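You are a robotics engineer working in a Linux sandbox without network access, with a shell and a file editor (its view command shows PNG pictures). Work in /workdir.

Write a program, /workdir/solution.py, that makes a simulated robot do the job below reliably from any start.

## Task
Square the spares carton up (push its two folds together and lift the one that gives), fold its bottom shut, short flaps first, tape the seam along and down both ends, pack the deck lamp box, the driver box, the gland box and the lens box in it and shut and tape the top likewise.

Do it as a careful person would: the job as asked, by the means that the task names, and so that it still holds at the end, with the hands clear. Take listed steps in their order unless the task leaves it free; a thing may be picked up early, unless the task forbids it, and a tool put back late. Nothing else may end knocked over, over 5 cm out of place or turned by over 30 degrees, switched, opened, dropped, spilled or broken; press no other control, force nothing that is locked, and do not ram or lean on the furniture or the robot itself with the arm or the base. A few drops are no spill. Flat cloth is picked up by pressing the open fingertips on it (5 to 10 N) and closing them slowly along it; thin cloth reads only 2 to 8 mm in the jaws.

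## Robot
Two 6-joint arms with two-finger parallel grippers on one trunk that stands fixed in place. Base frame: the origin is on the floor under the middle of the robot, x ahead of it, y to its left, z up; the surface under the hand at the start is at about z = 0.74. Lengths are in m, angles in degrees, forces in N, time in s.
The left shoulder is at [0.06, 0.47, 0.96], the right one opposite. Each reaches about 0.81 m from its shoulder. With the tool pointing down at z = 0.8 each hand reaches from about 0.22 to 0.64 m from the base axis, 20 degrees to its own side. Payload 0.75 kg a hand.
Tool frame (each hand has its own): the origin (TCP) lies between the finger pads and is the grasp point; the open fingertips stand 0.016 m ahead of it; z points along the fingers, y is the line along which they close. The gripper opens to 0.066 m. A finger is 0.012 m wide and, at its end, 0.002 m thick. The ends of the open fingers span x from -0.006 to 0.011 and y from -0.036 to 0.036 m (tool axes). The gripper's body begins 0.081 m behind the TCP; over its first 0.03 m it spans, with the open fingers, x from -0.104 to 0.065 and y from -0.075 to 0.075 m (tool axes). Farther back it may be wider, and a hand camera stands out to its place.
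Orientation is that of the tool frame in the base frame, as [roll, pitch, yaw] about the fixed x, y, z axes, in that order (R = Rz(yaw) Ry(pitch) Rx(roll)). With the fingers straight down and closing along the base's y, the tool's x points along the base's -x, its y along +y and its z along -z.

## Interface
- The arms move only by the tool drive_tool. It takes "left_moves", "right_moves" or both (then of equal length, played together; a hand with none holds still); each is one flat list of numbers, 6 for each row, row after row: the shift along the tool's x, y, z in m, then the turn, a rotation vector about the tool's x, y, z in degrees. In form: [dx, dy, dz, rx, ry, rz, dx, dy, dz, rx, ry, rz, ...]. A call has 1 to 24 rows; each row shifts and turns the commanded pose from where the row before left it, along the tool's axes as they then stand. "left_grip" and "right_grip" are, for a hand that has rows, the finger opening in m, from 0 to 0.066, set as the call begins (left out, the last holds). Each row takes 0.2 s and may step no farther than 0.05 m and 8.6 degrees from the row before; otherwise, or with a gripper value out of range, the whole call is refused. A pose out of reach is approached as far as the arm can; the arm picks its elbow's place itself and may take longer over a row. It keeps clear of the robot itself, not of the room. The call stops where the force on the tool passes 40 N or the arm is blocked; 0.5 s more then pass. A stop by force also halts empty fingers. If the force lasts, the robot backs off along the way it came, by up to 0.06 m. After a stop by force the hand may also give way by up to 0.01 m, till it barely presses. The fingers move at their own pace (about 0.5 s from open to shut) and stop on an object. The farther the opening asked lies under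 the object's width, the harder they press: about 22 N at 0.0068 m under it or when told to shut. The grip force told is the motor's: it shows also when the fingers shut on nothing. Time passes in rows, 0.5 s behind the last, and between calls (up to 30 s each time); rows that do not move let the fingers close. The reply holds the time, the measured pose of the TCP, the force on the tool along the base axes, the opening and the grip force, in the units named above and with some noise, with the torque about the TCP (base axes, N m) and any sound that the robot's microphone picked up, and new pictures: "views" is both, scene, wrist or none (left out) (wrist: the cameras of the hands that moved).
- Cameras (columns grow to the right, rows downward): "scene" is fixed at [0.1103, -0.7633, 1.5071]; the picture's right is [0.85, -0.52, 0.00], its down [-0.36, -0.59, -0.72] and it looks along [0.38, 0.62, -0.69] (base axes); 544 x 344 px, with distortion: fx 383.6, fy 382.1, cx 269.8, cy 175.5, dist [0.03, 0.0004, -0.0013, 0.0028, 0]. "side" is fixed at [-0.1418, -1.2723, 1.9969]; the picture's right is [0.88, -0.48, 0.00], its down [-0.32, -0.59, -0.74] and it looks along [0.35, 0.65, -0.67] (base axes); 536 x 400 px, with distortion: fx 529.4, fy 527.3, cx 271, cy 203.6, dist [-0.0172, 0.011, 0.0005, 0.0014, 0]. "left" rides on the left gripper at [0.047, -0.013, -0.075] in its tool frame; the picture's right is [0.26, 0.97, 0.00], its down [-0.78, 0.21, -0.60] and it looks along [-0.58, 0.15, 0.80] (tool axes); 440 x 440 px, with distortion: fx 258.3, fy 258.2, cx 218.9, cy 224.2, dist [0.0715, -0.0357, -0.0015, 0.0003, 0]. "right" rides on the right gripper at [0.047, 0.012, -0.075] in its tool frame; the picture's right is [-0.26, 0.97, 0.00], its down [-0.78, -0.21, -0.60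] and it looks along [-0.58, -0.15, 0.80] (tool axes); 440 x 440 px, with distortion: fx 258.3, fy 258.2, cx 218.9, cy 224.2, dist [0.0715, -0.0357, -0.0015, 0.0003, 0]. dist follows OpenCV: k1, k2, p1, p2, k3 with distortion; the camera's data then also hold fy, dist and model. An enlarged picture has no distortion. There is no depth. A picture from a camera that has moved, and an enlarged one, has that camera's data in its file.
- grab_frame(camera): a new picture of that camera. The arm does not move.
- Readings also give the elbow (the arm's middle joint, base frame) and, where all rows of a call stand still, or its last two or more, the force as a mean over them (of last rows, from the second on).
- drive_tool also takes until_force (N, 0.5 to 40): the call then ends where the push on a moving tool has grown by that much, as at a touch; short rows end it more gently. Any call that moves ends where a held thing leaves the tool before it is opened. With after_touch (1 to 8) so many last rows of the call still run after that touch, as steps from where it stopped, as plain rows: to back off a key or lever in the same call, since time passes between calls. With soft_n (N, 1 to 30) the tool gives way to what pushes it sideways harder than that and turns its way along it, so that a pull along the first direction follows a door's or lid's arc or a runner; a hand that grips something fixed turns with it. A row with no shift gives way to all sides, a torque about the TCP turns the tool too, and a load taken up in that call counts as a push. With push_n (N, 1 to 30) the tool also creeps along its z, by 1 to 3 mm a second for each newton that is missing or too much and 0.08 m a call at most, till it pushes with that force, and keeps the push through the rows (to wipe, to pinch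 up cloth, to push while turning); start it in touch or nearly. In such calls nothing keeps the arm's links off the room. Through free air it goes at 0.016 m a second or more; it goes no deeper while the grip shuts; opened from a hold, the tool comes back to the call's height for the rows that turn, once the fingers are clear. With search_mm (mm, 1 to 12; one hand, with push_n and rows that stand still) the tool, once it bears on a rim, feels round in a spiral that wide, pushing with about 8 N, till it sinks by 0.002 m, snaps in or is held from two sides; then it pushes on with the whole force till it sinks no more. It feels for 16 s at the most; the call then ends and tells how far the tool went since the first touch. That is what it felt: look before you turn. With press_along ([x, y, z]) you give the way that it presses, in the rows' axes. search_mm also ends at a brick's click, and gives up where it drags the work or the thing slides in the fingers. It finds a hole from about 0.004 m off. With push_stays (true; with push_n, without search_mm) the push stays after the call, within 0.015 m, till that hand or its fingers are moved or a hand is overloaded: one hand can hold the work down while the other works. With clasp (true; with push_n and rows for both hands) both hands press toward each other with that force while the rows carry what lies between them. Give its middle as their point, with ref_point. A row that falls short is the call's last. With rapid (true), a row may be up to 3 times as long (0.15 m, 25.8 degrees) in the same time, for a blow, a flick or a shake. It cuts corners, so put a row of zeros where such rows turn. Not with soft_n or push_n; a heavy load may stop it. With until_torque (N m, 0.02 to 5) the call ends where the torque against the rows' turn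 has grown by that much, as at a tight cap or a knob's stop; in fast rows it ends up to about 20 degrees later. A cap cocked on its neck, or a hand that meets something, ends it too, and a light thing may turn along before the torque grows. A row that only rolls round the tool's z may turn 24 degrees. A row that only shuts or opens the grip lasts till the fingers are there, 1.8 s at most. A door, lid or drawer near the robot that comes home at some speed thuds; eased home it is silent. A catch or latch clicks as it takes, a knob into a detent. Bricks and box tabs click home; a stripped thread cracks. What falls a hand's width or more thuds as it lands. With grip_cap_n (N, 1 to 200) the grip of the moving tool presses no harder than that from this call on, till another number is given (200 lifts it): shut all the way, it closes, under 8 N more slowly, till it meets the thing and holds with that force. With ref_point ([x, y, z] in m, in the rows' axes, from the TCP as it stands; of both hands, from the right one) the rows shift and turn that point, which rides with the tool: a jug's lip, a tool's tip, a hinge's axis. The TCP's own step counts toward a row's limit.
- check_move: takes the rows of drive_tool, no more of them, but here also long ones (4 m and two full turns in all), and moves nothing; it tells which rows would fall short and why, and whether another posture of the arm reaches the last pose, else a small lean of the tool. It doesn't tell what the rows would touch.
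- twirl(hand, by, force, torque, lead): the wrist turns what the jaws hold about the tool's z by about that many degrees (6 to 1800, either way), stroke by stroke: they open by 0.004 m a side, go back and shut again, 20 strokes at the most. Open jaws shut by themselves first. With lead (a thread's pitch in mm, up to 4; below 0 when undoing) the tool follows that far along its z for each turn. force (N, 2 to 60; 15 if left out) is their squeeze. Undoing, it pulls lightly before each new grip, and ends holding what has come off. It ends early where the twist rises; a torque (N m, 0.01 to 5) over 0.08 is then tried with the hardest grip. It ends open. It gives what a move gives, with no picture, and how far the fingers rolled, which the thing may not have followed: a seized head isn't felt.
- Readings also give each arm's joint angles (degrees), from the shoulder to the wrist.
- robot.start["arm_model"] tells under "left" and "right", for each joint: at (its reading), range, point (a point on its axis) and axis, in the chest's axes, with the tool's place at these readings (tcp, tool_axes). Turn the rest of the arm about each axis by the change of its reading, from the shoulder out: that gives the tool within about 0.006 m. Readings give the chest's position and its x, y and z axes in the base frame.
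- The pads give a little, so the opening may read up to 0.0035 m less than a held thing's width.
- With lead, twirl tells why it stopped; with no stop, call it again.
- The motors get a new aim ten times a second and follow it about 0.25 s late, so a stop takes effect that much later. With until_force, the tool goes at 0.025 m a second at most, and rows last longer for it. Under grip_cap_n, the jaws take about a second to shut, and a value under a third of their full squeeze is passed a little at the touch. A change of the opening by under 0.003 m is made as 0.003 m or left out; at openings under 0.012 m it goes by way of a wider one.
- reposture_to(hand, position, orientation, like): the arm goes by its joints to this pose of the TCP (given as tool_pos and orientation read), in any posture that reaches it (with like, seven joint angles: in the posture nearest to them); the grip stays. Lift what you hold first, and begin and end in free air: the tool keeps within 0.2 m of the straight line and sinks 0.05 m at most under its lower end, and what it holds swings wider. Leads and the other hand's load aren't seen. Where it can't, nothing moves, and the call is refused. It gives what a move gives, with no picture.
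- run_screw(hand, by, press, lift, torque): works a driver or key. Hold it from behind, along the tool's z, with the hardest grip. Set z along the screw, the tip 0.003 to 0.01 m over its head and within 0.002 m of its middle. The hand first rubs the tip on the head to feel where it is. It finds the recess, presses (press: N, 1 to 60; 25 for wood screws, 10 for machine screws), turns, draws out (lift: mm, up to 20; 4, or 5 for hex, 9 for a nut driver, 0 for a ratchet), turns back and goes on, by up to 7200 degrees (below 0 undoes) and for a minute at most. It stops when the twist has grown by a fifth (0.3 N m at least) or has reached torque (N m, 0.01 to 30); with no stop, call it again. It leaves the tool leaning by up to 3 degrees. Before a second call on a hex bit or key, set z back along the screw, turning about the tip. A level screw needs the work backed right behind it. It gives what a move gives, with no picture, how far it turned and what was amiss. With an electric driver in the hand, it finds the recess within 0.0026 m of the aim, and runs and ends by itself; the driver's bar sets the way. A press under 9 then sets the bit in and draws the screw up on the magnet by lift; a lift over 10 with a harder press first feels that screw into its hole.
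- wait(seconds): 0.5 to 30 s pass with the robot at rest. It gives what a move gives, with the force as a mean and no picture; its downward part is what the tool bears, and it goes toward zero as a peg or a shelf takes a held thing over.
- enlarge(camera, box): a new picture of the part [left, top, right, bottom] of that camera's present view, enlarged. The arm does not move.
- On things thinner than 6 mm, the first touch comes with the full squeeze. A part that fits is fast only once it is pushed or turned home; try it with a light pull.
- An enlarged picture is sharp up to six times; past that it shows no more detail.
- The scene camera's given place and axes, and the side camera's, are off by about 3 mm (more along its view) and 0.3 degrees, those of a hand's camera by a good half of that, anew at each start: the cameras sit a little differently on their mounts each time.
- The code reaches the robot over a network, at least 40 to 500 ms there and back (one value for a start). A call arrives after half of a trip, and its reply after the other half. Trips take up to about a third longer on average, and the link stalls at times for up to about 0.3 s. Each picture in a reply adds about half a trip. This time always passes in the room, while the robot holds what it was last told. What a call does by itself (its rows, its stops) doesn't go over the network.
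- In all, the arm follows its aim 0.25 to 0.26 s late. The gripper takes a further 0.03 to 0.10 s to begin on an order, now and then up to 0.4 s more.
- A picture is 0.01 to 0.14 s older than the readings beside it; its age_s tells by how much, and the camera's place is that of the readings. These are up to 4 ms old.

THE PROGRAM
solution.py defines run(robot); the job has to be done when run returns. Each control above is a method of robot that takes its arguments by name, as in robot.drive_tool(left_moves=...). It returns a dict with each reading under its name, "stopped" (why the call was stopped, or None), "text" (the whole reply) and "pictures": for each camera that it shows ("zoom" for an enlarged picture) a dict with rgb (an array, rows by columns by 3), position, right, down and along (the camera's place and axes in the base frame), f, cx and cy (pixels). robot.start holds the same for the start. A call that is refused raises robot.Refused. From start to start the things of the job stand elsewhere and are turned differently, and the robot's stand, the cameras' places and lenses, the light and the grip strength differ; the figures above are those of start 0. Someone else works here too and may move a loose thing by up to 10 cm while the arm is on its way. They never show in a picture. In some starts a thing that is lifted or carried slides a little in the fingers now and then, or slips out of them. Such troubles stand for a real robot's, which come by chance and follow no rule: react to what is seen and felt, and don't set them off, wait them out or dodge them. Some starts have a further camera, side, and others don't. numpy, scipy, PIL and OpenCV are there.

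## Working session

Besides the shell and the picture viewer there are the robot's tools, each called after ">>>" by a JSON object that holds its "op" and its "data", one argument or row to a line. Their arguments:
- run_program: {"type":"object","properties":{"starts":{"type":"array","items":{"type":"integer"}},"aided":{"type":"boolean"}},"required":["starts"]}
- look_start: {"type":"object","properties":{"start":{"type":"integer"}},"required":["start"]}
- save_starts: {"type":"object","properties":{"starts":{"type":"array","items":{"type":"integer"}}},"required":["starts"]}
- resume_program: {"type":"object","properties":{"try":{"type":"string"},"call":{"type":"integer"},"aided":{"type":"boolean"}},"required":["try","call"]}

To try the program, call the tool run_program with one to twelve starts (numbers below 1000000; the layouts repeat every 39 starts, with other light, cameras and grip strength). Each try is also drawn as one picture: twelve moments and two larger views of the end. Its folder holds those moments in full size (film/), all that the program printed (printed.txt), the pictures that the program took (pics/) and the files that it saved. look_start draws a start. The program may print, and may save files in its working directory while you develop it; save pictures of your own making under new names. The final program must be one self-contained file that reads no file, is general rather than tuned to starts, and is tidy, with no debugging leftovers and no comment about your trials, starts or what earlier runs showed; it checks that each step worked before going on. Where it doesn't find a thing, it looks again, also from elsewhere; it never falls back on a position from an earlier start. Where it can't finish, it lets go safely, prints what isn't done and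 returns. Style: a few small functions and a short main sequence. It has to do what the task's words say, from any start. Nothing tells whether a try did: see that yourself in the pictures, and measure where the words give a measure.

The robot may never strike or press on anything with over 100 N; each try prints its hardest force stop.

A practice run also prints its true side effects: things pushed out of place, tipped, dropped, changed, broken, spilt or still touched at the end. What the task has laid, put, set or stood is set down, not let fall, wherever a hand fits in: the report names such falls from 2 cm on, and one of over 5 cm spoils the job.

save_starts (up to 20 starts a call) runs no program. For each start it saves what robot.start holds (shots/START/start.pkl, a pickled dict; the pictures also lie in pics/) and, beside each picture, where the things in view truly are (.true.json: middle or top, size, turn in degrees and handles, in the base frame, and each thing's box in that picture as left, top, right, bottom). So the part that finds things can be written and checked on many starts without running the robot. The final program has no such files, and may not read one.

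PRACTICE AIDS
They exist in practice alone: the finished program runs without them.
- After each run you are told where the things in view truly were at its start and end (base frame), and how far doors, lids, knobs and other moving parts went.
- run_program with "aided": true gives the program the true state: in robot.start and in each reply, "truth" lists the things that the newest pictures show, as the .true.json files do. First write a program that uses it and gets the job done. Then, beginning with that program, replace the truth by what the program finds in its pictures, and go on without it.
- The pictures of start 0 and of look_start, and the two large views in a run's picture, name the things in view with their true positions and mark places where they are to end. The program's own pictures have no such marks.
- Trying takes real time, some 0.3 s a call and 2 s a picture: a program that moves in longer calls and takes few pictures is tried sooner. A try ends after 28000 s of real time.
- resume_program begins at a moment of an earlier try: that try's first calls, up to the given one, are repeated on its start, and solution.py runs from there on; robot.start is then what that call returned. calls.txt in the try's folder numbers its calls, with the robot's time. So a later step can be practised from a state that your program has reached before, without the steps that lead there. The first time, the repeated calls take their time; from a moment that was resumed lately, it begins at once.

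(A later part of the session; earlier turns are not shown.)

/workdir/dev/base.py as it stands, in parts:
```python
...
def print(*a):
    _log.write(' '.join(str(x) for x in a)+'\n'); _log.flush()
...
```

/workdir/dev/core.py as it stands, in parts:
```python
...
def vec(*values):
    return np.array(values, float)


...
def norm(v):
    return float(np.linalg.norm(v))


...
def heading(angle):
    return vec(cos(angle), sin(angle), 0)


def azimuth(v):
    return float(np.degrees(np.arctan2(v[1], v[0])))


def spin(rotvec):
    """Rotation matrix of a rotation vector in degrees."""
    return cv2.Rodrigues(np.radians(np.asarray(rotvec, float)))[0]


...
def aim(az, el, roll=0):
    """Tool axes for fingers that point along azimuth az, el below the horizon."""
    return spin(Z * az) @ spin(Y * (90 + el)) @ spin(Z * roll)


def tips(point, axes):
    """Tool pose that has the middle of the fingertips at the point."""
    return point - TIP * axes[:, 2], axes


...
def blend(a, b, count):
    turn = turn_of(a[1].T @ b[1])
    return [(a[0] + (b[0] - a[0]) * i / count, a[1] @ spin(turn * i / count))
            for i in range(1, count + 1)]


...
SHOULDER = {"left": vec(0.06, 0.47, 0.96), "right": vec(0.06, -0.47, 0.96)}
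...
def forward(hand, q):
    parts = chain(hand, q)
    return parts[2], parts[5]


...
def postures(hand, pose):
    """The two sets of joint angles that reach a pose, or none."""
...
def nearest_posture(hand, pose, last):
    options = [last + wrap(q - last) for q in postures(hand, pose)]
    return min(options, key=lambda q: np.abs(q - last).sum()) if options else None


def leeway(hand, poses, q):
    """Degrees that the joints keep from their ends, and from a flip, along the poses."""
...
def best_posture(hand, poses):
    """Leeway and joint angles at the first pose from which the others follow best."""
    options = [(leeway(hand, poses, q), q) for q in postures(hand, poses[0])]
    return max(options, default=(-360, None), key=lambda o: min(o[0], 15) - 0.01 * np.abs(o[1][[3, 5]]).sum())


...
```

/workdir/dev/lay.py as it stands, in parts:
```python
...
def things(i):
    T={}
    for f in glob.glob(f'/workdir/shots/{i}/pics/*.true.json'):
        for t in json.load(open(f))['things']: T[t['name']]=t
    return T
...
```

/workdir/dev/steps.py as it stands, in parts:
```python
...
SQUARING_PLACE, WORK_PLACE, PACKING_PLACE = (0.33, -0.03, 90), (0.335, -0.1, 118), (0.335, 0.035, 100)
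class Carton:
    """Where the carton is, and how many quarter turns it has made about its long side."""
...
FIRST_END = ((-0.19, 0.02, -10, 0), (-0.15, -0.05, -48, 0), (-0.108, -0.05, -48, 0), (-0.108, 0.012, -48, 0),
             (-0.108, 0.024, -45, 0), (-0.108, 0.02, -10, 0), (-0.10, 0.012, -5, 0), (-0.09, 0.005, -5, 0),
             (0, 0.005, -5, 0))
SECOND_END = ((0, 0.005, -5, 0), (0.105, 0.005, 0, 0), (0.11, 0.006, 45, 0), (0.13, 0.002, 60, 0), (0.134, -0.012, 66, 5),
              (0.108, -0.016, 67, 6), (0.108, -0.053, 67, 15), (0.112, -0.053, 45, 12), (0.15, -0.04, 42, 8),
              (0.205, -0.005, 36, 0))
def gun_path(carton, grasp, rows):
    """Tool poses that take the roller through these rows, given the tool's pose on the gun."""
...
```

```bash
cd /workdir; cat dev/sight.py dev/survey.py
```

```text
# ------------------------------------------------------------------- sight

class View:
    """A picture, its camera, and how far off that camera may be from where it is said to be."""

    def __init__(self, picture):
        self.eye = vec(*picture["position"])
        self.axes = np.column_stack([picture[key] for key in ("right", "down", "along")])
        self.lens = np.array([[picture["f"], 0, picture["cx"]],
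                              [0, picture.get("fy", picture["f"]), picture["cy"]], [0, 0, 1]])
        self.dist = vec(*picture.get("dist", [0] * 5))
        self.hand, self.doubt, self.off = None, np.repeat((0.4, 0.003), 3), np.zeros(6)
        self.rgb = cv2.GaussianBlur(picture["rgb"].astype(np.float32), (0, 0), 0.8) + 2
        red, green, blue = np.log(self.rgb).transpose(2, 0, 1)
        self.tint, self.hue = red - blue, red - 2 * green + blue

    def mount(self, hand, q):
        self.hand, self.q, self.read = hand, q, (self.eye, self.axes)

    def correct(self, errors):
        eye, self.axes = corrected(self.hand, self.q, errors, self.read)
        self.eye, self.off = eye + self.axes @ errors[9:], np.zeros(6)

    def camera(self, off=None):
        off = self.off if off is None else off
        return self.eye + off[3:], spin(off[:3]) @ self.axes

    def pixels(self, points):
        eye, axes = self.camera()
        local = (points - eye) @ axes
        x, y = np.moveaxis(local[..., :2] / np.maximum(local[..., 2:], 1e-3), -1, 0)
        k1, k2, p1, p2, _ = self.dist
        r2 = np.minimum(x * x + y * y, 1.8)
        gain = 1 + k1 * r2 + k2 * r2 * r2
        return (self.lens[0, 2] + self.lens[0, 0] * (x * gain + 2 * p1 * x * y + p2 * (r2 + 2 * x * x)),
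                self.lens[1, 2] + self.lens[1, 1] * (y * gain + 2 * p2 * x * y + p1 * (r2 + 2 * y * y)))

    def sample(self, image, points):
        """The image's values where the points appear; NaN outside it."""
        columns, rows = self.pixels(points)
        return ndimage.map_coordinates(image, [rows, columns], order=1, cval=np.nan)

    def card(self):
        """1 on card or tape, 0 on other things, NaN on the dark robot."""
        bright = self.rgb[..., 0] > 90
        counts, levels = np.histogram(self.tint[bright], 60, (0.2, 0.8))
        counts = ndimage.gaussian_filter1d(counts.astype(float), 2)
        level = levels[24 + np.argmax(np.sqrt(counts[24:]) * (1 + np.sqrt(counts[:36])) ** 0.3)]
        share = np.clip((self.tint - level) / 0.2 + 1.1, 0, 1) * (np.abs(self.hue + 0.1) < 0.3)
        robot = (self.rgb[..., 0] < 45) | (self.rgb[..., 0] < 85) & (self.tint < level - 0.3)
        robot = ndimage.binary_dilation(ndimage.binary_opening(robot, iterations=3), iterations=2)
        return np.where(robot, np.nan, share)


def panel(corner, one, other):
    return np.array([corner, corner + one, corner + one + other, corner + other])


def block(middle, axes, size):
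    """The six faces of a cuboid."""
    e = (axes * size).T
    return np.array([panel(middle - e.sum(0) / 2 + far * e[i], e[i - 1], e[i - 2])
                     for i in range(3) for far in (0, 1)])


def hits(panels, eye, rays):
    """For each ray the multiple of it at which it first meets a panel; infinite if it meets none."""
    one, other = panels[:, 1] - panels[:, 0], panels[:, 3] - panels[:, 0]
    inverse = np.linalg.inv(np.stack([one, other, np.cross(one, other)], -1))
    start, along = np.einsum("fij,fj->fi", inverse, eye - panels[:, 0]), np.einsum("fij,nj->nfi", inverse, rays)
    far = -start[:, 2] / np.where(along[..., 2] == 0, 1e-12, along[..., 2])
    at = start[:, :2] + far[..., None] * along[..., :2]
    return np.where((far > 0) & (np.abs(at - 0.5) <= 0.5).all(-1), far, np.inf).min(1)


def edge_points(panels, count=14):
    edges = np.roll(panels, -1, 1) - panels
    points = panels[:, :, None] + edges[:, :, None] * ((np.arange(count) + 0.5) / count)[:, None]
    return points.reshape(-1, 3), np.repeat(edges.reshape(-1, 3), count, 0)


def match_outline(view, image, panels, span):
    """Where the thing's outline lies in the image, searched within span pixels of the model's."""
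    eye, axes = view.camera()
    points, edges = edge_points(panels)
    rays, across = points - eye, np.cross(points - eye, edges)
    length = np.linalg.norm(across, axis=1) / np.linalg.norm(rays, axis=1)
    across /= (length * view.lens[0, 0] + 1e-12)[:, None]
    ahead, behind = (np.isfinite(hits(panels, eye, rays + k * across)) for k in (1, -1))
    index = np.flatnonzero(ahead != behind)
    across = across[index] * np.where(behind[index], 1, -1)[:, None]
    steps = np.arange(-span - 4, span + 5)
    values = view.sample(image, points[index, None] + across[:, None] * steps[:, None])
    windows = np.lib.stride_tricks.sliding_window_view(values, 9, axis=1)
    contrast = np.nan_to_num(windows @ vec(1, 1, 1, 1, 0, -1, -1, -1, -1) / 4)
    best = np.argmax(contrast - 0.3 * np.abs(steps[4:-4]) / span, 1)
    rows = np.arange(len(index))
    found, in_sight = contrast[rows, best] > 0.55, np.isfinite(windows[:, span]).all(1)
    offset = np.nan_to_num(steps[4 + best] + windows[rows, best, 2:7].sum(1) - 2.5)
    normals = np.cross(rays[index] + across * offset[:, None], edges[index])
    normals /= np.linalg.norm(normals, axis=1, keepdims=True)
    weight = length[index] / np.linalg.norm(rays[index], axis=1)
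    good = found & in_sight & (np.abs(offset) < 2.2)
    return index[found], normals[found] @ axes, np.sqrt(weight[found]), weight[good].sum(), weight[in_sight].sum()


def fit(views, images, model, guess, spread, spans=(40, 28, 18, 12, 8, 5, 4)):
    """Model values, refined with the cameras, whose outline fits the images; and the share of it that does."""
    count, doubts = len(guess), np.concatenate([spread] + [view.doubt for view in views])
    x = np.concatenate([np.zeros(count)] + [view.off / view.doubt for view in views])
    for span in spans:
        panels = model(guess + x[:count] * spread)
        matches = [match_outline(view, image, panels, span) for view, image in zip(views, images)]

        def misfit(x):
            points, parts = edge_points(model(guess + x[:count] * spread))[0], [x]
            for view, off, (index, normals, weight, _, _) in zip(views, (x * doubts)[count:].reshape(-1, 6), matches):
                eye, axes = view.camera(off)
                local = (points[index] - eye) @ axes
                error = view.lens[0, 0] * (local * normals).sum(1) / np.linalg.norm(local, axis=1)
                parts.append(0.8 * weight * error / (1 + (4 * error / span) ** 2) ** 0.25)
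            return np.concatenate(parts)

        x = least_squares(misfit, x, method="lm", max_nfev=5 * (len(x) + 1), diff_step=None).x
        for view, off in zip(views, (x * doubts)[count:].reshape(-1, 6)):
            view.off = off
    good, in_sight = np.sum([match[3:] for match in matches], 0)
    return guess + x[:count] * spread, good / (in_sight + 0.2)


# ------------------------------------------------------------------ survey

LONG, SHORT, TALL, FLAP = 0.22, 0.15, 0.102, 0.076
ERROR_SIZES = vec(0.9, 0.6, 0.6, 2.7, 2.7, 2.7, 0.005, 0.005, 0.003, 0.0018, 0.0018, 0.0018)
HOME = {"left": (vec(0.33, 0.28, 1.0), aim(-40, 80)), "right": (vec(0.33, -0.36, 1.0), aim(20, 80))}


def flat_model(place):
    """The flat carton; its place is that of the middle of its lower long wall."""
    middle, f, u = vec(*place[:2], TABLE), heading(place[2]), heading(place[2] + 90)
    return np.array([panel(middle - half * f + start * u + low * Z, 2 * half * f, length * u + rise * Z)
                     for half, start, low, length, rise in (
                         (0.127, -0.108, 0.002, 0.216, 0), (0.123, -0.036, 0.0105, 0.142, -0.005),
                         (0.127, -0.258, 0.011, 0.216, 0.002), (0.123, -0.256, 0.006, 0.142, -0.005),
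                         (0.05, -0.261, 0.007, 0.372, -0.003))])


def flat_middle(place):
    return vec(*place[:2], TABLE) - 0.075 * heading(place[2] + 90)


def plan(views, images, height, cell):
    """The images as seen from above on a level, and the places of the cells."""
    places = np.stack(np.meshgrid(np.arange(0.05, 0.8, cell), np.arange(-0.9, 0.45, cell), TABLE + height), -1)[:, :, 0]
    values = np.array([view.sample(image, places) for view, image in zip(views, images)])
    known = np.isfinite(values).sum(0)
    return np.where(known, np.nansum(values, 0) / np.maximum(known, 1), np.nan), places


def find_patch(seen, places, size, yaws):
    """Middle and turn of the rectangle that best fits what is seen from above."""
    cell = places[0, 1, 0] - places[0, 0, 0]
    half = int(0.8 * max(size) / cell)
    x, y = np.meshgrid(*[np.arange(-half, half + 1) * cell] * 2)
    best = (-np.inf,)
    for yaw in yaws:
        beyond = np.maximum(np.abs(x * cos(yaw) + y * sin(yaw)) - size[0] / 2,
                            np.abs(y * cos(yaw) - x * sin(yaw)) - size[1] / 2)
        kernel = (beyond < 0) * 2.0 - (beyond < 0.2 * min(size))
        score = cv2.filter2D(np.nan_to_num(seen - 0.5), -1, kernel / (beyond < 0).sum())
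        best = max(best, (score.max(), *places.reshape(-1, 3)[score.argmax()][:2], yaw))
    return vec(*best[1:])


def spot_flat(views):
    rough = find_patch(*plan(views, [view.card() for view in views], 0.01, 0.01), (0.25, 0.37), range(-48, 60, 6))
    return rough + 0.075 * heading(rough[2] + 90)


def viewing_pose(hand, target, az, el, roll, distance):
    """Tool pose from which the hand's camera sees the target, above the fingers, from that direction."""
    sight = vec(-0.7, -0.15 * MIRROR[hand], 0.7)
    axes = aim(az, el, roll) @ spin(unit(np.cross(sight, Z)) * np.degrees(np.arccos(unit(sight)[2])))
    return target - axes @ (unit(sight) * distance + vec(0.047, 0.012 * MIRROR[hand], -0.075)), axes


def viewpoints(hand, target, count):
    """Poses in free air that see the target with the wrist in the most different postures."""
    options = []
    for turn, el, roll, distance in itertools.product((-50, -25, 0, 25, 50), (42, 58, 75), range(-135, 225, 45),
                                                      (0.36, 0.44, 0.52)):
        pose = viewing_pose(hand, target, azimuth(target - SHOULDER[hand]) + turn, el, roll, distance)
        wrist = pose[0] - HAND * pose[1][:, 2]
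        room, q = best_posture(hand, [pose])
        if room > 10 and abs(q[4]) > 20 and min(pose[0][2] + 0.06, wrist[2]) > 0.99 and 0.22 < pose[0][0] < 0.47 > wrist[0]:
            options.append((np.r_[q, distance * 500, el], pose))
    chosen = [min(options, key=lambda o: o[0][6] - o[0][7])]
    while len(chosen) < count:
        chosen.append(max(options, key=lambda o: min(norm((o[0] - c[0])[3:6] * (1, 1.5, 0.7)) for c in chosen)
                          - 0.6 * o[0][6] + o[0][7]))
    return [pose for _, pose in sorted(chosen, key=lambda o: o[0][5])]


def arm_errors(views, place):
    """Errors of both arms, and the flat carton's place, that make the views fitted to it agree."""
    middle, sizes = flat_middle(place), np.concatenate([ERROR_SIZES, ERROR_SIZES, (0.05, 0.05, 10)])
    seen = [view.camera() for view in views]

    def misfit(x):
        values, parts = x * sizes, [x]
        for view, (eye, axes) in zip(views, seen):
            view.correct(values[:12] if view.hand == "left" else values[12:24])
            turn = view.axes @ axes.T
            error = np.concatenate([turn_of(turn @ spin(-Z * values[26])) / 0.6,
                                    (view.eye + turn @ (middle - eye) - flat_middle(place + values[24:])) / 0.0015])
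            parts.append(error / (1 + error @ error / 12) ** 0.25)
        return np.concatenate(parts)

    x = least_squares(misfit, np.zeros(27)).x
    agreeing = np.linalg.norm(misfit(x)[27:].reshape(-1, 6), axis=1) < 5
    return (x * sizes)[:12], (x * sizes)[12:24], place + (x * sizes)[24:], agreeing


def loose_fit(view, place):
    """Fit a view of an uncalibrated hand to the flat carton."""
    view.doubt, image, tries = np.repeat((4, 0.02), 3), view.card(), []
    for guess in (place, spot_flat([view])):
        eye, axes = view.camera(np.zeros(6))
        turn = spin(Z * (place[2] - guess[2]))
        shift = flat_middle(place) + turn @ (eye - flat_middle(guess)) - eye
        view.off = np.concatenate([turn_of(turn), shift])
        tries.append((fit([view], [image], flat_model, place, np.full(3, 1e-6))[1] - 0.01 * len(tries), view.off))
    quality, view.off = max(tries, key=lambda t: t[0])
    view.doubt = np.repeat((0.5, 0.002), 3)
    return quality


def calibrate(rig):
    """Find the flat carton and, from pictures of it, how far the arms truly are from their readings."""
    for hand in HANDS:
        rig.reposture(hand, HOME[hand])
    for _ in range(3):
        rig.reposture("right", viewing_pose("right", vec(0.38, -0.28, TABLE), 20, 66, 0, 0.47))
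        views = [rig.look("right"), rig.look("scene")]
        place, views = spot_flat(views), []
        for hand in ("right", "left"):
            for pose in viewpoints(hand, flat_middle(place), 6):
                rig.reposture(hand, pose)
                views.append(rig.look(hand))
            rig.reposture(hand, HOME[hand])
        good = [view for view in views if loose_fit(view, place) > 0.85]
        *errors, place, agreeing = arm_errors(good, place)
        if all(sum(view.hand == hand for view in itertools.compress(good, agreeing)) >= 4 for hand in HANDS):
            for hand, values in zip(HANDS, errors):
                rig.arms[hand].errors = values
                rig.arms[hand].reset(rig.reading)
            return place
    raise Failed("the flat carton wasn't found")
```

```bash
cd /workdir; cat dev/chk.py dev/body.py; cat /tmp/c1.py; echo ------; cat /tmp/c2.py; ls runs | tail -20; nproc
```

```text
import sys
for f in ('core','sight','survey','steps','body'): exec(open('/workdir/dev/%s.py'%f).read())
sys.path.insert(0,'/workdir/dev'); from lay import things
from scipy.spatial import cKDTree
np.set_printoptions(precision=3,suppress=True,linewidth=170)
class R0:
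    class Refused(Exception): pass
_HP={}
def hp(w):
    w=round(w,3)
    if w not in _HP: _HP[w]=hand_points(w,0.012)
    return _HP[w]
def ring(c,r,h):
    return np.array([[c[0]+r*cos(a),c[1]+r*sin(a),z] for a in range(0,360,20) for z in (-h,0,h)])
GUNP=np.vstack([ring((0.034,0.0095),0.053,0.027),ring((0.1415,-0.05),0.011,0.027),box_points((-0.1535,-0.024,-0.029,-0.007,-0.017,0.017),0.015),box_points((0.08,0.14,-0.05,-0.02,-0.027,0.027),0.015)])
def capsule(a,b,r):
    d=unit(b-a); e=unit(np.cross(d,vec(0.3,0.2,0.9))); f=np.cross(d,e)
    return np.array([a+(b-a)*s+r*(e*cos(k)+f*sin(k)) for s in np.linspace(0,1,14) for k in range(0,360,45)])
def boxdist(P,c,R,half):
    d=np.abs((P-c)@R)-half
    return (np.linalg.norm(np.maximum(d,0),axis=1)+np.minimum(d.max(1),0)).min()
class Fake(Rig):
    def __init__(s):
        s.robot=R0; s.arms={}; s.w={h:OPEN for h in HANDS}; s.S=[]; s.gun=None; s.t=0; s.obs={}; s.k=0; s.notes=[]
        for h in HANDS:
            a=Arm.__new__(Arm); a.hand=h; a.load=NO_LOAD; a.errors=np.zeros(12); a.way=np.zeros(6); a.sure=True
            a.q=best_posture(h,[HOME[h]])[1]; a.sent=a.command(HOME[h],a.q); s.arms[h]=a
        s.reading={'stopped':None,'text':''}
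    def at(s,h): return s.goal(h)
    def force(s,h): return np.zeros(3)
    def width(s,h): return s.w[h]
    def rec(s,q=None):
        qq={h:s.arms[h].q.copy() for h in HANDS}; qq.update(q or {})
        s.S.append((qq,dict(s.w),s.gun if s.arms['right'].load[0] else None,s.k))
    def rows_to(s,c): s.rec(); return super().rows_to(c)
    def move(s,**k):
        s.k+=1; s.w.update(k.get('grips') or {}); return super().move(**k)
    def follow(s,limit=0,**p): return s.move(step=0.012,turn=4,**p)
    def swing(s,h,q): s.k+=1; return super().swing(h,q)
    def call(s,name,**k):
        if name=='drive_tool': s.t+=0.8+0.2*max(len(v) for n,v in k.items() if 'moves' in n)/6
        if name=='wait': s.t+=k['seconds']
        if name=='reposture_to':
            h=k['hand']; q=np.delete(k['like'],2); q0=s.arms[h].q; s.k+=1; s.t+=3; s.notes.append('jump %s k%d %s'%(h[0],s.k,(q-q0).round()))
            for x in np.linspace(q0,q,int(np.abs(q-q0).max()/6)+2): s.rec({h:x})
        return s.reading
    def report(s,tag,obs={},show=True,lim=0.02):
        res={}
        def put(n,v,k):
            if n not in res or v<res[n][0]: res[n]=(v,k)
        for q,w,gun,k in s.S:
            P={}
            for h in HANDS:
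                e,wr,p,_,_,R=chain(h,q[h]); H=hp(w[h]); body=H[:,2]<-0.03
                parts={h[0].upper()+'tip':H[~body]@R.T+p,h[0].upper()+'hand':H[body]@R.T+p,h[0].upper()+'arm':np.vstack([capsule(e,wr,0.04),capsule((e+SHOULDER[h])/2,e,0.04)])}
                if h=='right' and gun is not None: parts['gun']=((GUNP-gun[0])@gun[1])@R.T+p
                P[h]=np.vstack(list(parts.values()))
                put(h[0]+' joint',min((q[h]-JOINT_LOW).min(),(JOINT_HIGH-q[h]).min())/1000,k); put(h[0]+' reach',REACH-norm(wr-SHOULDER[h]),k)
                for n,pts in parts.items():
                    put(n+'-table',pts[:,2].min()-TABLE,k)
                    put(n+'-platform',boxdist(pts,vec(-0.12,0,0.79),np.eye(3),vec(0.3,0.65,0.04)),k)
                    for on,bs in obs.items():
                        for b in bs: put(n+'-'+on,boxdist(pts,*b),k)
            put('arms',cKDTree(P['left']).query(P['right'])[0].min(),k)
        o=['%s %.0f@%d'%(n,v*1e3,k) for n,(v,k) in res.items() if v<lim]
        if show: print('%-10s t%.0f'%(tag,s.t),'; '.join(o),*s.notes)
        s.S=[]; s.k=0; s.t=0; s.notes=[]; return res
def leaflet(x=0.465,y=-0.242,yaw=-7.3):
    R=spin(Z*yaw)@spin(Y*30); return [(vec(x,y,TABLE)+R@vec(0.02,0,0.15),R,vec(0.02,0.21,0.15))]
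def static(b,h,poses,gun=None):
    m,q=best_posture(h,poses)
    if m==-360: return False
    b.gun=gun; b.arms['right'].load=(0.43,np.zeros(3)) if gun else NO_LOAD
    for p in poses: q=nearest_posture(h,p,q); b.rec({h:q})
    return m
def solid(c,h,half_w=0.077,w0=0): return [(c.at(0,w0,h/2),np.column_stack([c.along,-c.across,Z]),vec(0.113,half_w,h/2))]
def shell(c,lo,hi,ends=True):
    R=np.column_stack([c.along,-c.across,Z]); m=(lo+hi)/2; hh=(hi-lo)/2
    return [(c.at(0,s*0.086,m),R,vec(0.113,0.012,hh)) for s in (1,-1)]+[(c.at(s*0.122,0,m),R,vec(0.012,0.076,hh)) for s in (1,-1) if ends]
PARKED=[(vec(0.4,0.285,0.761),np.eye(3),vec(0.15,0.044,0.021))]
def see_held_gun(rig,g):
    rig.gun=tips(vec(-0.045,-0.018,-0.022),aim(0,80,180)); return rig.gun
# offline collision shapes (tool frame boxes: xlo,xhi,ylo,yhi,zlo,zhi)
def hand_boxes(w=0.066):
    B=[(-0.017,0.022,-0.076,0.076,-0.10,-0.076),(0.04,0.064,-0.024,0.024,-0.096,-0.072),(0.02,0.045,-0.012,0.012,-0.105,-0.092),
       (-0.11,-0.062,-0.022,0.022,-0.135,-0.098),(-0.07,-0.02,-0.018,0.018,-0.14,-0.115),(-0.032,0.032,-0.033,0.033,-0.17,-0.10),(-0.034,0.034,-0.04,0.04,-0.235,-0.17)]
    for s in (1,-1):
        for z0,z1,x0,x1,th in ((0.0,0.016,-0.006,0.011,0.005),(-0.025,0.0,-0.013,0.02,0.012),(-0.076,-0.025,-0.024,0.031,0.026)):
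            B.append((x0,x1,*sorted((s*w/2,s*(w/2+th))),z0,z1))
    return B
def box_points(b,n=0.006):
    g=[np.linspace(b[2*i],b[2*i+1],int((b[2*i+1]-b[2*i])/n)+2) for i in range(3)]
    P=np.stack(np.meshgrid(*g,indexing='ij'),-1); m=np.ones(P.shape[:3],bool); m[1:-1,1:-1,1:-1]=False
    return P[m]
def hand_points(w=0.066,n=0.006): return np.vstack([box_points(b,n) for b in hand_boxes(w)])
def draw_boxes(im,view,pose,B,col=(0,255,0)):
    for b in B:
        C=np.array([[b[i],b[2+j],b[4+k]] for i in (0,1) for j in (0,1) for k in (0,1)])@pose[1].T+pose[0]
        u,v=view.pixels(C)
        for i in range(8):
            for d in (1,2,4):
                if not i&d: cv2.line(im,(int(u[i]),int(v[i])),(int(u[i+d]),int(v[i+d])),col,1,cv2.LINE_AA)
def load_pic(f):
    d=json.load(open(f+'.json')); im=cv2.imread(f+'.png'); d['rgb']=im[:,:,::-1]; return View(d),im
exec(open('/workdir/dev/chk.py').read())
b=Fake(); O={'leaf':leaflet(),'boxes':PARKED}
def do(tag,f,*a,**obs):
    try: f(b,*a)
    except Failed as e: print(tag,'FAILED',e,'k',b.k)
    b.report(tag,{**O,**obs})
B=Carton(BOTTOM_UP,*SQUARING_PLACE); do('watch',watch,B,c=solid(B,0.254))
do('slide',slide,B,WORK_PLACE); B=Carton(BOTTOM_UP,*WORK_PLACE); do('watch',watch,B,c=solid(B,0.254))
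def shut(B):
    do('short',fold_short_flaps,B,c=shell(B,0,B.rim+0.076,False)); do('watch',watch,B,c=solid(B,B.rim+0.076))
    do('long',fold_long_flaps,B,c=solid(B,B.rim)); do('watch',watch,B,c=solid(B,B.rim+0.054))
    b.gun=GUN_GRASP
    do('tape',tape_seam,B,(vec(0.44,-0.6,0.769),spin(Z*15)),c=solid(B,B.rim+0.002)); do('watch',watch,B,c=solid(B,B.rim))
shut(B)
do('tumble',tumble,B,(0.355,-0.03,100)); C=Carton(ON_SIDE,0.355,-0.03,100); do('watch',watch,C,c=solid(C,0.154,0.09,-0.037))
do('tumble',tumble,C,PACKING_PLACE); D=Carton(UPRIGHT,*PACKING_PLACE); do('watch',watch,D,c=solid(D,0.18))
b.travel(right=[HOME['right']]); O={}
for n,x in zip(BOXES,(0.28,0.56,0.45,0.53)): do('pack',pack,n,vec(x,0.285,90),D,wall=shell(D,0,0.103),flap=shell(D,0.103,0.179))
do('watch',watch,D,c=solid(D,0.18))
do('slide',slide,D,WORK_PLACE); D=Carton(UPRIGHT,*WORK_PLACE); do('watch',watch,D,c=solid(D,0.18))
shut(D)
------
exec(open('/workdir/dev/chk.py').read())
def rolled(gun,g,rho,lift=0):
    Q=spin(X*rho); rim=vec(0.034,0.0625 if rho<0 else -0.06,-0.029)
    return gun[0]+gun[1]@(rim+Q@(g[0]-rim))+Z*lift,gun[1]@Q@g[1]
guns=[(vec(x,y,0.769),spin(Z*a)) for x,y,a in ((0.35,-0.55,0),(0.35,-0.7,30),(0.53,-0.5,5),(0.5,-0.7,30),(0.44,-0.6,15))]
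c=Carton(1,*WORK_PLACE)
for roll in (180,0):
    g=tips(vec(-0.042,-0.018,-0.023),aim(0,95,roll)); W=gun_path(c,g,FIRST_END+SECOND_END)
    print('roll',roll,[(round(leeway('right',W,q)),q.round()) for q in postures('right',W[0])])
    for rho in (-62,62):
        for gun in guns:
            P=[rolled(gun,g,r) for r in np.linspace(rho*1e-3,rho,8)]+[rolled(gun,g,rho,0.12)]; o=''
            for q in postures('right',P[0]):
                m=leeway('right',P,q)
                if m<0: o+=' [%d]'%m; continue
                q0=q
                for p in P: q=nearest_posture('right',p,q)
                o+=' m%d %s->%s'%(m,q0[3:].round(),q[3:].round())
                for qw in postures('right',W[0]):
                    if leeway('right',W,qw)<0: continue
                    F=[forward('right',x) for x in np.linspace(q,qw,20)]
                    o+=' T%.2f'%max(abs((f[1]@g[1].T)[2,2]) for f in F)
            print(rho,gun[0][:2],o)
044_start10
045_start10
046_start10
047_start10
048_start10
049_start10
050_start10
051_start10
052_start10
053_start10
054_start10
055_start10
056_start10
057_start0
057_start24
057_start35
058_start24
059_start24
060_start24
061_start24
2
```

```bash
cd /workdir; cat dev/lay.py; cat > /tmp/c3.py <<'E'
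exec(open('/workdir/dev/chk.py').read())
for i in range(39):
    T=things(i); g=T['red tape gun']; l=[v for k,v in T.items() if 'leaflet' in k]
    c=vec(*g['centre']); p=c+heading(g['yaw'])*-0.042-0.018*heading(g['yaw']+90)
    print(i,c[:2],round(g['yaw']),'rel',round(g['yaw']-azimuth(p-SHOULDER['right'])),'r %.2f'%norm((p-SHOULDER['right'])[:2]),[(v['centre'][:2],round(v['yaw'])) for v in l])
print(T.keys())
E
python3 /tmp/c3.py
```

```text
import json,glob,numpy as np,cv2,pickle
def things(i):
    T={}
    for f in glob.glob(f'/workdir/shots/{i}/pics/*.true.json'):
        for t in json.load(open(f))['things']: T[t['name']]=t
    return T
if __name__=='__main__':
    names=set()
    ims=[]
    for i in range(39):
        T=things(i); names|=set(T)
        S=230; im=np.full((int(.95*S),int(1.35*S*0.66/0.66)-60,3),255,np.uint8)
        def px(x,y): return (int((0.38-y)*200),int((1.0-x)*200))
        im=np.full((200,240,3),255,np.uint8)
        def rect(c,sx,sy,yaw,col):
            a=np.radians(yaw); e=np.array([np.cos(a),np.sin(a)]); f=np.array([-e[1],e[0]])
            P=[np.array(c[:2])+e*sx/2*s+f*sy/2*t for s,t in((1,1),(1,-1),(-1,-1),(-1,1))]
            cv2.polylines(im,[np.array([px(*p) for p in P])],True,col,1)
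        for n,t in T.items():
            if n=='spares carton':
                a=np.radians(t['yaw']); c=np.array(t['centre'][:2])+0.075*np.array([np.cos(a),np.sin(a)])
                rect(c,0.37,0.25,t['yaw'],(0,100,200)); rect(t['centre'],0.22,0.25,t['yaw'],(0,100,200))
            elif 'size' in t and 'centre' in t: rect(t['centre'],t['size'][0],t['size'][1],t['yaw'],(0,0,255) if 'gun' in n else (200,0,0) if 'box' in n else (0,150,0))
        for y in(.47,-.47): cv2.circle(im,px(0.06,y),4,(0,0,0),-1)
        cv2.circle(im,px(0.4,0),1,(0,0,0),-1)
        cv2.putText(im,str(i),(2,12),0,0.45,(0,0,0),1); cv2.rectangle(im,(0,0),(239,199),(128,128,128))
        ims.append(im)
    ims+= [ims[0]*0]*3
    cv2.imwrite('/workdir/pics/t.png',np.vstack([np.hstack(ims[i:i+7]) for i in range(0,42,7)]))
    print(names)Traceback (most recent call last):
  File "/tmp/c3.py", line 3, in <module>
    T=things(i); g=T['red tape gun']; l=[v for k,v in T.items() if 'leaflet' in k]
                   ~^^^^^^^^^^^^^^^^
KeyError: 'red tape gun'
```

```bash
cd /workdir; cat > /tmp/c3.py <<'E'
exec(open('/workdir/dev/chk.py').read())
for i in range(39):
    T=things(i); g=[v for k,v in T.items() if 'gun' in k]; l=[v for k,v in T.items() if 'leaflet' in k]
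    if not g: print(i,'none',[k for k in T if 'carton' not in k]); continue
    g=g[0]
    c=vec(*g['centre']); p=c+heading(g['yaw'])*-0.042-0.018*heading(g['yaw']+90)
    print(i,g['name'],c[:2],round(g['yaw']),'rel',round(g['yaw']-azimuth(p-SHOULDER['right'])),'r %.2f'%norm((p-SHOULDER['right'])[:2]),[(v['centre'][:2],round(v['yaw'])) for v in l])
print(T.keys())
E
python3 /tmp/c3.py
```

```text
0 none ['deck lamp box', 'driver box', 'gland box', 'lens box']
1 none ['deck lamp box', 'driver box', 'gland box', 'lens box']
2 none ['deck lamp box', 'driver box', 'gland box', 'lens box']
3 none ['deck lamp box', 'driver box', 'gland box', 'lens box', 'leaflet']
4 none ['deck lamp box', 'driver box', 'gland box', 'lens box']
5 red tape gun [ 0.401 -0.718] 22 rel 64 r 0.42 [([0.736, -0.423], -100)]
6 none ['deck lamp box', 'driver box', 'gland box', 'lens box']
7 none ['deck lamp box', 'driver box', 'gland box', 'lens box']
8 none ['deck lamp box', 'driver box', 'gland box', 'lens box']
9 none ['deck lamp box', 'driver box', 'gland box', 'lens box', 'leaflet']
10 none ['deck lamp box', 'driver box', 'gland box', 'lens box']
11 red tape gun [ 0.525 -0.493] 26 rel 34 r 0.44 []
12 none ['deck lamp box', 'driver box', 'gland box', 'lens box']
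13 none ['deck lamp box', 'driver box', 'gland box', 'lens box']
14 red tape gun [ 0.52  -0.571] 31 rel 49 r 0.45 []
15 none ['deck lamp box', 'driver box', 'gland box', 'lens box']
16 none ['deck lamp box', 'driver box', 'gland box', 'lens box']
17 red tape gun [ 0.438 -0.633] 10 rel 39 r 0.39 [([0.659, -0.187], -83)]
18 none ['deck lamp box', 'driver box', 'gland box', 'lens box', 'leaflet']
19 red tape gun [ 0.4   -0.579] 20 rel 45 r 0.34 [([0.733, -0.345], -85)]
20 none ['deck lamp box', 'driver box', 'gland box', 'lens box']
21 none ['deck lamp box', 'driver box', 'gland box', 'lens box']
22 none ['deck lamp box', 'driver box', 'gland box', 'lens box']
23 none ['deck lamp box', 'driver box', 'gland box', 'lens box', 'leaflet']
24 none ['deck lamp box', 'driver box', 'gland box', 'lens box']
25 none ['deck lamp box', 'driver box', 'gland box', 'lens box']
26 none ['deck lamp box', 'driver box', 'gland box', 'lens box', 'leaflet']
27 none ['deck lamp box', 'driver box', 'gland box', 'lens box']
28 none ['deck lamp box', 'driver box', 'gland box', 'lens box']
29 none ['deck lamp box', 'driver box', 'gland box', 'lens box']
30 none ['deck lamp box', 'driver box', 'gland box', 'lens box']
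31 red tape gun [ 0.399 -0.606] 1 rel 28 r 0.34 [([0.678, -0.326], -90)]
32 none ['deck lamp box', 'driver box', 'gland box', 'lens box']
33 none ['deck lamp box', 'driver box', 'gland box', 'lens box']
34 none ['deck lamp box', 'driver box', 'gland box', 'lens box']
35 none ['deck lamp box', 'driver box', 'gland box', 'lens box']
36 none ['deck lamp box', 'driver box', 'gland box', 'lens box']
37 red tape gun [ 0.394 -0.582] 14 rel 39 r 0.33 [([0.634, -0.205], -92)]
38 red tape gun [ 0.354 -0.686] 10 rel 53 r 0.35 [([0.714, -0.35], -90)]
dict_keys(['spares carton', 'deck lamp box', 'spares carton inside', 'driver box', 'gland box', 'lens box', 'spares carton back top flap', 'spares carton back wall', 'spares carton front top flap', 'spares carton left top flap', 'leaflet', 'red tape gun', 'spares carton left wall', 'spares carton back bottom flap', 'spares carton left bottom flap', 'spares carton front bottom flap'])
```

```bash
cd /workdir; cat > /tmp/c2.py <<'E'
exec(open('/workdir/dev/chk.py').read())
def rolled(gun,g,rho,psi,lift=0):
    Q=spin(X*rho); rim=vec(0.034,0.0625 if rho<0 else -0.0435,-0.029); G=spin(Z*psi)@gun[1]
    return gun[0]+G@(rim+Q@(g[0]-rim))+Z*lift,G@Q@g[1]
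guns=[(vec(x,y,0.769),spin(Z*a)) for x,y,a in ((0.35,-0.55,0),(0.35,-0.7,30),(0.53,-0.49,15),(0.5,-0.7,30),(0.44,-0.6,15),(0.4,-0.72,22))]
for st in (1,3):
  c=Carton(st,*WORK_PLACE)
  g=tips(vec(-0.042,-0.018,-0.023),aim(0,92,180)); W=gun_path(c,g,FIRST_END+SECOND_END); W0=(vec(*W[0][0][:2],1.16),W[0][1])
  m,qw=best_posture('right',[W0]+W); print(m,qw.round(),W[0][0])
  for rho,psi in ((62,0),(62,-20),(-62,30),(-62,50)):
    for gun in guns:
            P=[rolled(gun,g,rho*r,psi*r) for r in np.linspace(1e-3,1,8)]; P+=[rolled(gun,g,rho,psi,0.24)]; o=''
            for q in postures('right',P[0]):
                m=leeway('right',P,q)
                if m<0: o+=' [%d]'%m; continue
                q0=q
                for a,b in zip(P,P[1:]):
                    for p in blend(a,b,8): q=nearest_posture('right',p,q)
                o+=' m%d %s->%s'%(m,q0[3:].round(),q.round())
                F=[forward('right',x) for x in np.linspace(q,qw,20)]
                o+=' T%.2f'%max(abs((f[1]@g[1].T)[2,2]) for f in F)
            print(rho,psi,gun[0][:2],o)
  break
E
python3 /tmp/c2.py
```

```text
22.668580234470113 [ 14. -20. 132. -31. -27.  39.] [ 0.46  -0.32   1.114]
62 0 [ 0.35 -0.55]  m10 [ -1.  28. 160.]->[-50.  14. 102.  36. 115. 128.] T0.97 [-41]
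62 0 [ 0.35 -0.7 ]  [-360] [-360]
62 0 [ 0.53 -0.49]  m0 [ -1.  49. 160.]->[-27.  45.  49.  51. 125. 153.] T0.91 [-56]
62 0 [ 0.5 -0.7]  [-360] [-360]
62 0 [ 0.44 -0.6 ]  [-7] [-44]
62 0 [ 0.4  -0.72]  [-360] [-360]
62 -20 [ 0.35 -0.55]  m14 [ -1.  28. 160.]->[-57.   3. 117.  45. 105. 135.] T0.95 [-49]
62 -20 [ 0.35 -0.7 ]  [-14] [-35]
62 -20 [ 0.53 -0.49]  m15 [ -1.  49. 160.]->[-30.  28.  79.  54. 105. 152.] T0.89 [-58]
62 -20 [ 0.5 -0.7]  [-360] [-360]
62 -20 [ 0.44 -0.6 ]  m9 [ -2.  41. 142.]->[-47.  28.  79.  45. 117. 141.] T0.94 [-49]
62 -20 [ 0.4  -0.72]  [-15] [-48]
-62 30 [ 0.35 -0.55]  [-92] [-3]
-62 30 [ 0.35 -0.7 ]  [-200] [-34]
-62 30 [ 0.53 -0.49]  [-69] [-3]
-62 30 [ 0.5 -0.7]  [-107] [-2]
-62 30 [ 0.44 -0.6 ]  [-89] [-2]
-62 30 [ 0.4  -0.72]  [-249] [-69]
-62 50 [ 0.35 -0.55]  [-360] [-360]
-62 50 [ 0.35 -0.7 ]  [-59] [-59]
-62 50 [ 0.53 -0.49]  [-82] [-3]
-62 50 [ 0.5 -0.7]  [-8] [-2]
-62 50 [ 0.44 -0.6 ]  [-93] [-25]
-62 50 [ 0.4  -0.72]  [-185] [-37]
```

```bash
cd /workdir; cat > /tmp/c2.py <<'E'
exec(open('/workdir/dev/chk.py').read())
def rolled(gun,g,rho,psi,lift=0):
    Q=spin(X*rho); rim=vec(0.034,0.0625 if rho<0 else -0.0435,-0.029); G=spin(Z*psi)@gun[1]
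    return gun[0]+G@(rim+Q@(g[0]-rim))+Z*lift,G@Q@g[1]
guns=[(vec(x,y,0.769),spin(Z*a)) for x,y,a in ((0.35,-0.55,0),(0.3,-0.5,0),(0.35,-0.7,30),(0.53,-0.49,15),(0.58,-0.49,5),(0.5,-0.7,30),(0.44,-0.6,15),(0.4,-0.72,22))]
for st in (1,3):
  c=Carton(st,*WORK_PLACE)
  g=tips(vec(-0.042,-0.018,-0.023),aim(0,95,180)); W=gun_path(c,g,FIRST_END+SECOND_END); W0=(vec(*W[0][0][:2],1.14),W[0][1])
  m,qw=best_posture('right',[W0]+W); print(m,qw.round(),W[0][0])
  for r0,rho,psi in ((-10,-62,0),(-10,-70,0),(-10,-70,20)):
    for gun in guns:
            P=[rolled(gun,g,r,psi*(r-r0)/(rho-r0)) for r in np.linspace(r0,rho,8)]; P+=[rolled(gun,g,rho,psi,0.24)]; o=''
            for q in postures('right',P[0])[1:]:
                m=leeway('right',P,q)
                if m<0: o+=' [%d]'%m; continue
                q0=q; mid=None
                for a,b in zip(P,P[1:]):
                    mid=q
                    for p in blend(a,b,8): q=nearest_posture('right',p,q)
                o+=' m%d %s->%s->%s'%(m,q0[3:].round(),mid.round(),q.round())
                F=[forward('right',x) for x in np.linspace(q,qw,20)]
                o+=' T%.2f'%max(abs((f[1]@g[1].T)[2,2]) for f in F)
            print(rho,psi,gun[0][:2],o)
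  break
E
python3 /tmp/c2.py
```

```text
23.675107577718023 [ 15. -18. 136. -22. -35.  29.] [ 0.46  -0.32   1.113]
-62 0 [ 0.35 -0.55]  [-1]
-62 0 [ 0.3 -0.5]  [-10]
-62 0 [ 0.35 -0.7 ]  m10 [163. -29. -56.]->[-18.  22. 158.  48. -62.  88.]->[-18. -34. 141. 113. -45.  -6.] T0.47
-62 0 [ 0.53 -0.49]  m8 [166. -51.  -6.]->[ 25.  41.  99. 120. -78.  49.]->[ 25.  17.  88. 121. -97.  18.] T0.47
-62 0 [ 0.58 -0.49]  [-3]
-62 0 [ 0.5 -0.7]  m8 [167. -46. -49.]->[ -9.  29. 128.  70. -52.  63.]->[ -9.  -5. 116. 109. -51.   3.] T0.47
-62 0 [ 0.44 -0.6 ]  m12 [162. -39. -19.]->[ 14.  29. 129. 106. -66.  63.]->[ 14.  -5. 117. 118. -84.  19.] T0.47
-62 0 [ 0.4  -0.72]  m10 [164. -36. -47.]->[-13.  25. 143.  67. -57.  75.]->[-13. -18. 129. 110. -55.   5.] T0.47
-70 0 [ 0.35 -0.55]  [-5]
-70 0 [ 0.3 -0.5]  [-14]
-70 0 [ 0.35 -0.7 ]  m11 [163. -29. -56.]->[-12.  31. 159.  51. -76.  97.]->[-12. -36. 147.  99. -50.   9.] T0.34
-70 0 [ 0.53 -0.49]  m4 [166. -51.  -6.]->[ 28.  45.  97. 117. -85.  53.]->[  28.   19.   90.  115. -100.   22.] T0.43
-70 0 [ 0.58 -0.49]  [-5]
-70 0 [ 0.5 -0.7]  m8 [167. -46. -49.]->[ -6.  33. 130.  66. -62.  72.]->[ -6.  -5. 122.  97. -54.  17.] T0.34
-70 0 [ 0.44 -0.6 ]  m12 [162. -39. -19.]->[ 18.  34. 128. 105. -74.  69.]->[ 18.  -3. 120. 112. -89.  26.] T0.34
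-70 0 [ 0.4  -0.72]  m10 [164. -36. -47.]->[ -8.  30. 145.  67. -68.  83.]->[ -8. -19. 135.  99. -59.  17.] T0.34
-70 20 [ 0.35 -0.55]  m5 [160. -33.   6.]->[ 37.  30. 144. 114. -72.  83.]->[  37.  -18.  134.  118. -100.   31.] T0.38
-70 20 [ 0.3 -0.5]  [-7]
-70 20 [ 0.35 -0.7 ]  [-360]
-70 20 [ 0.53 -0.49]  m9 [166. -51.  -6.]->[ 28.  37. 118.  97. -71.  62.]->[ 28.   4. 111. 108. -80.  21.] T0.34
-70 20 [ 0.58 -0.49]  m6 [168. -60.   2.]->[ 26.  45.  97. 107. -78.  50.]->[ 26.  19.  89. 111. -89.  17.] T0.38
-70 20 [ 0.5 -0.7]  m8 [167. -46. -49.]->[-21.  31. 139.  26. -61.  84.]->[-21. -13. 130.  78. -23.  20.] T0.34
-70 20 [ 0.44 -0.6 ]  m12 [162. -39. -19.]->[ 14.  30. 145.  76. -69.  83.]->[ 14. -19. 135. 102. -68.  19.] T0.34
-70 20 [ 0.4  -0.72]  m10 [164. -36. -47.]->[-28.  30. 154.  25. -73.  90.]->[-28. -29. 143.  86. -24.  12.] T0.34
```

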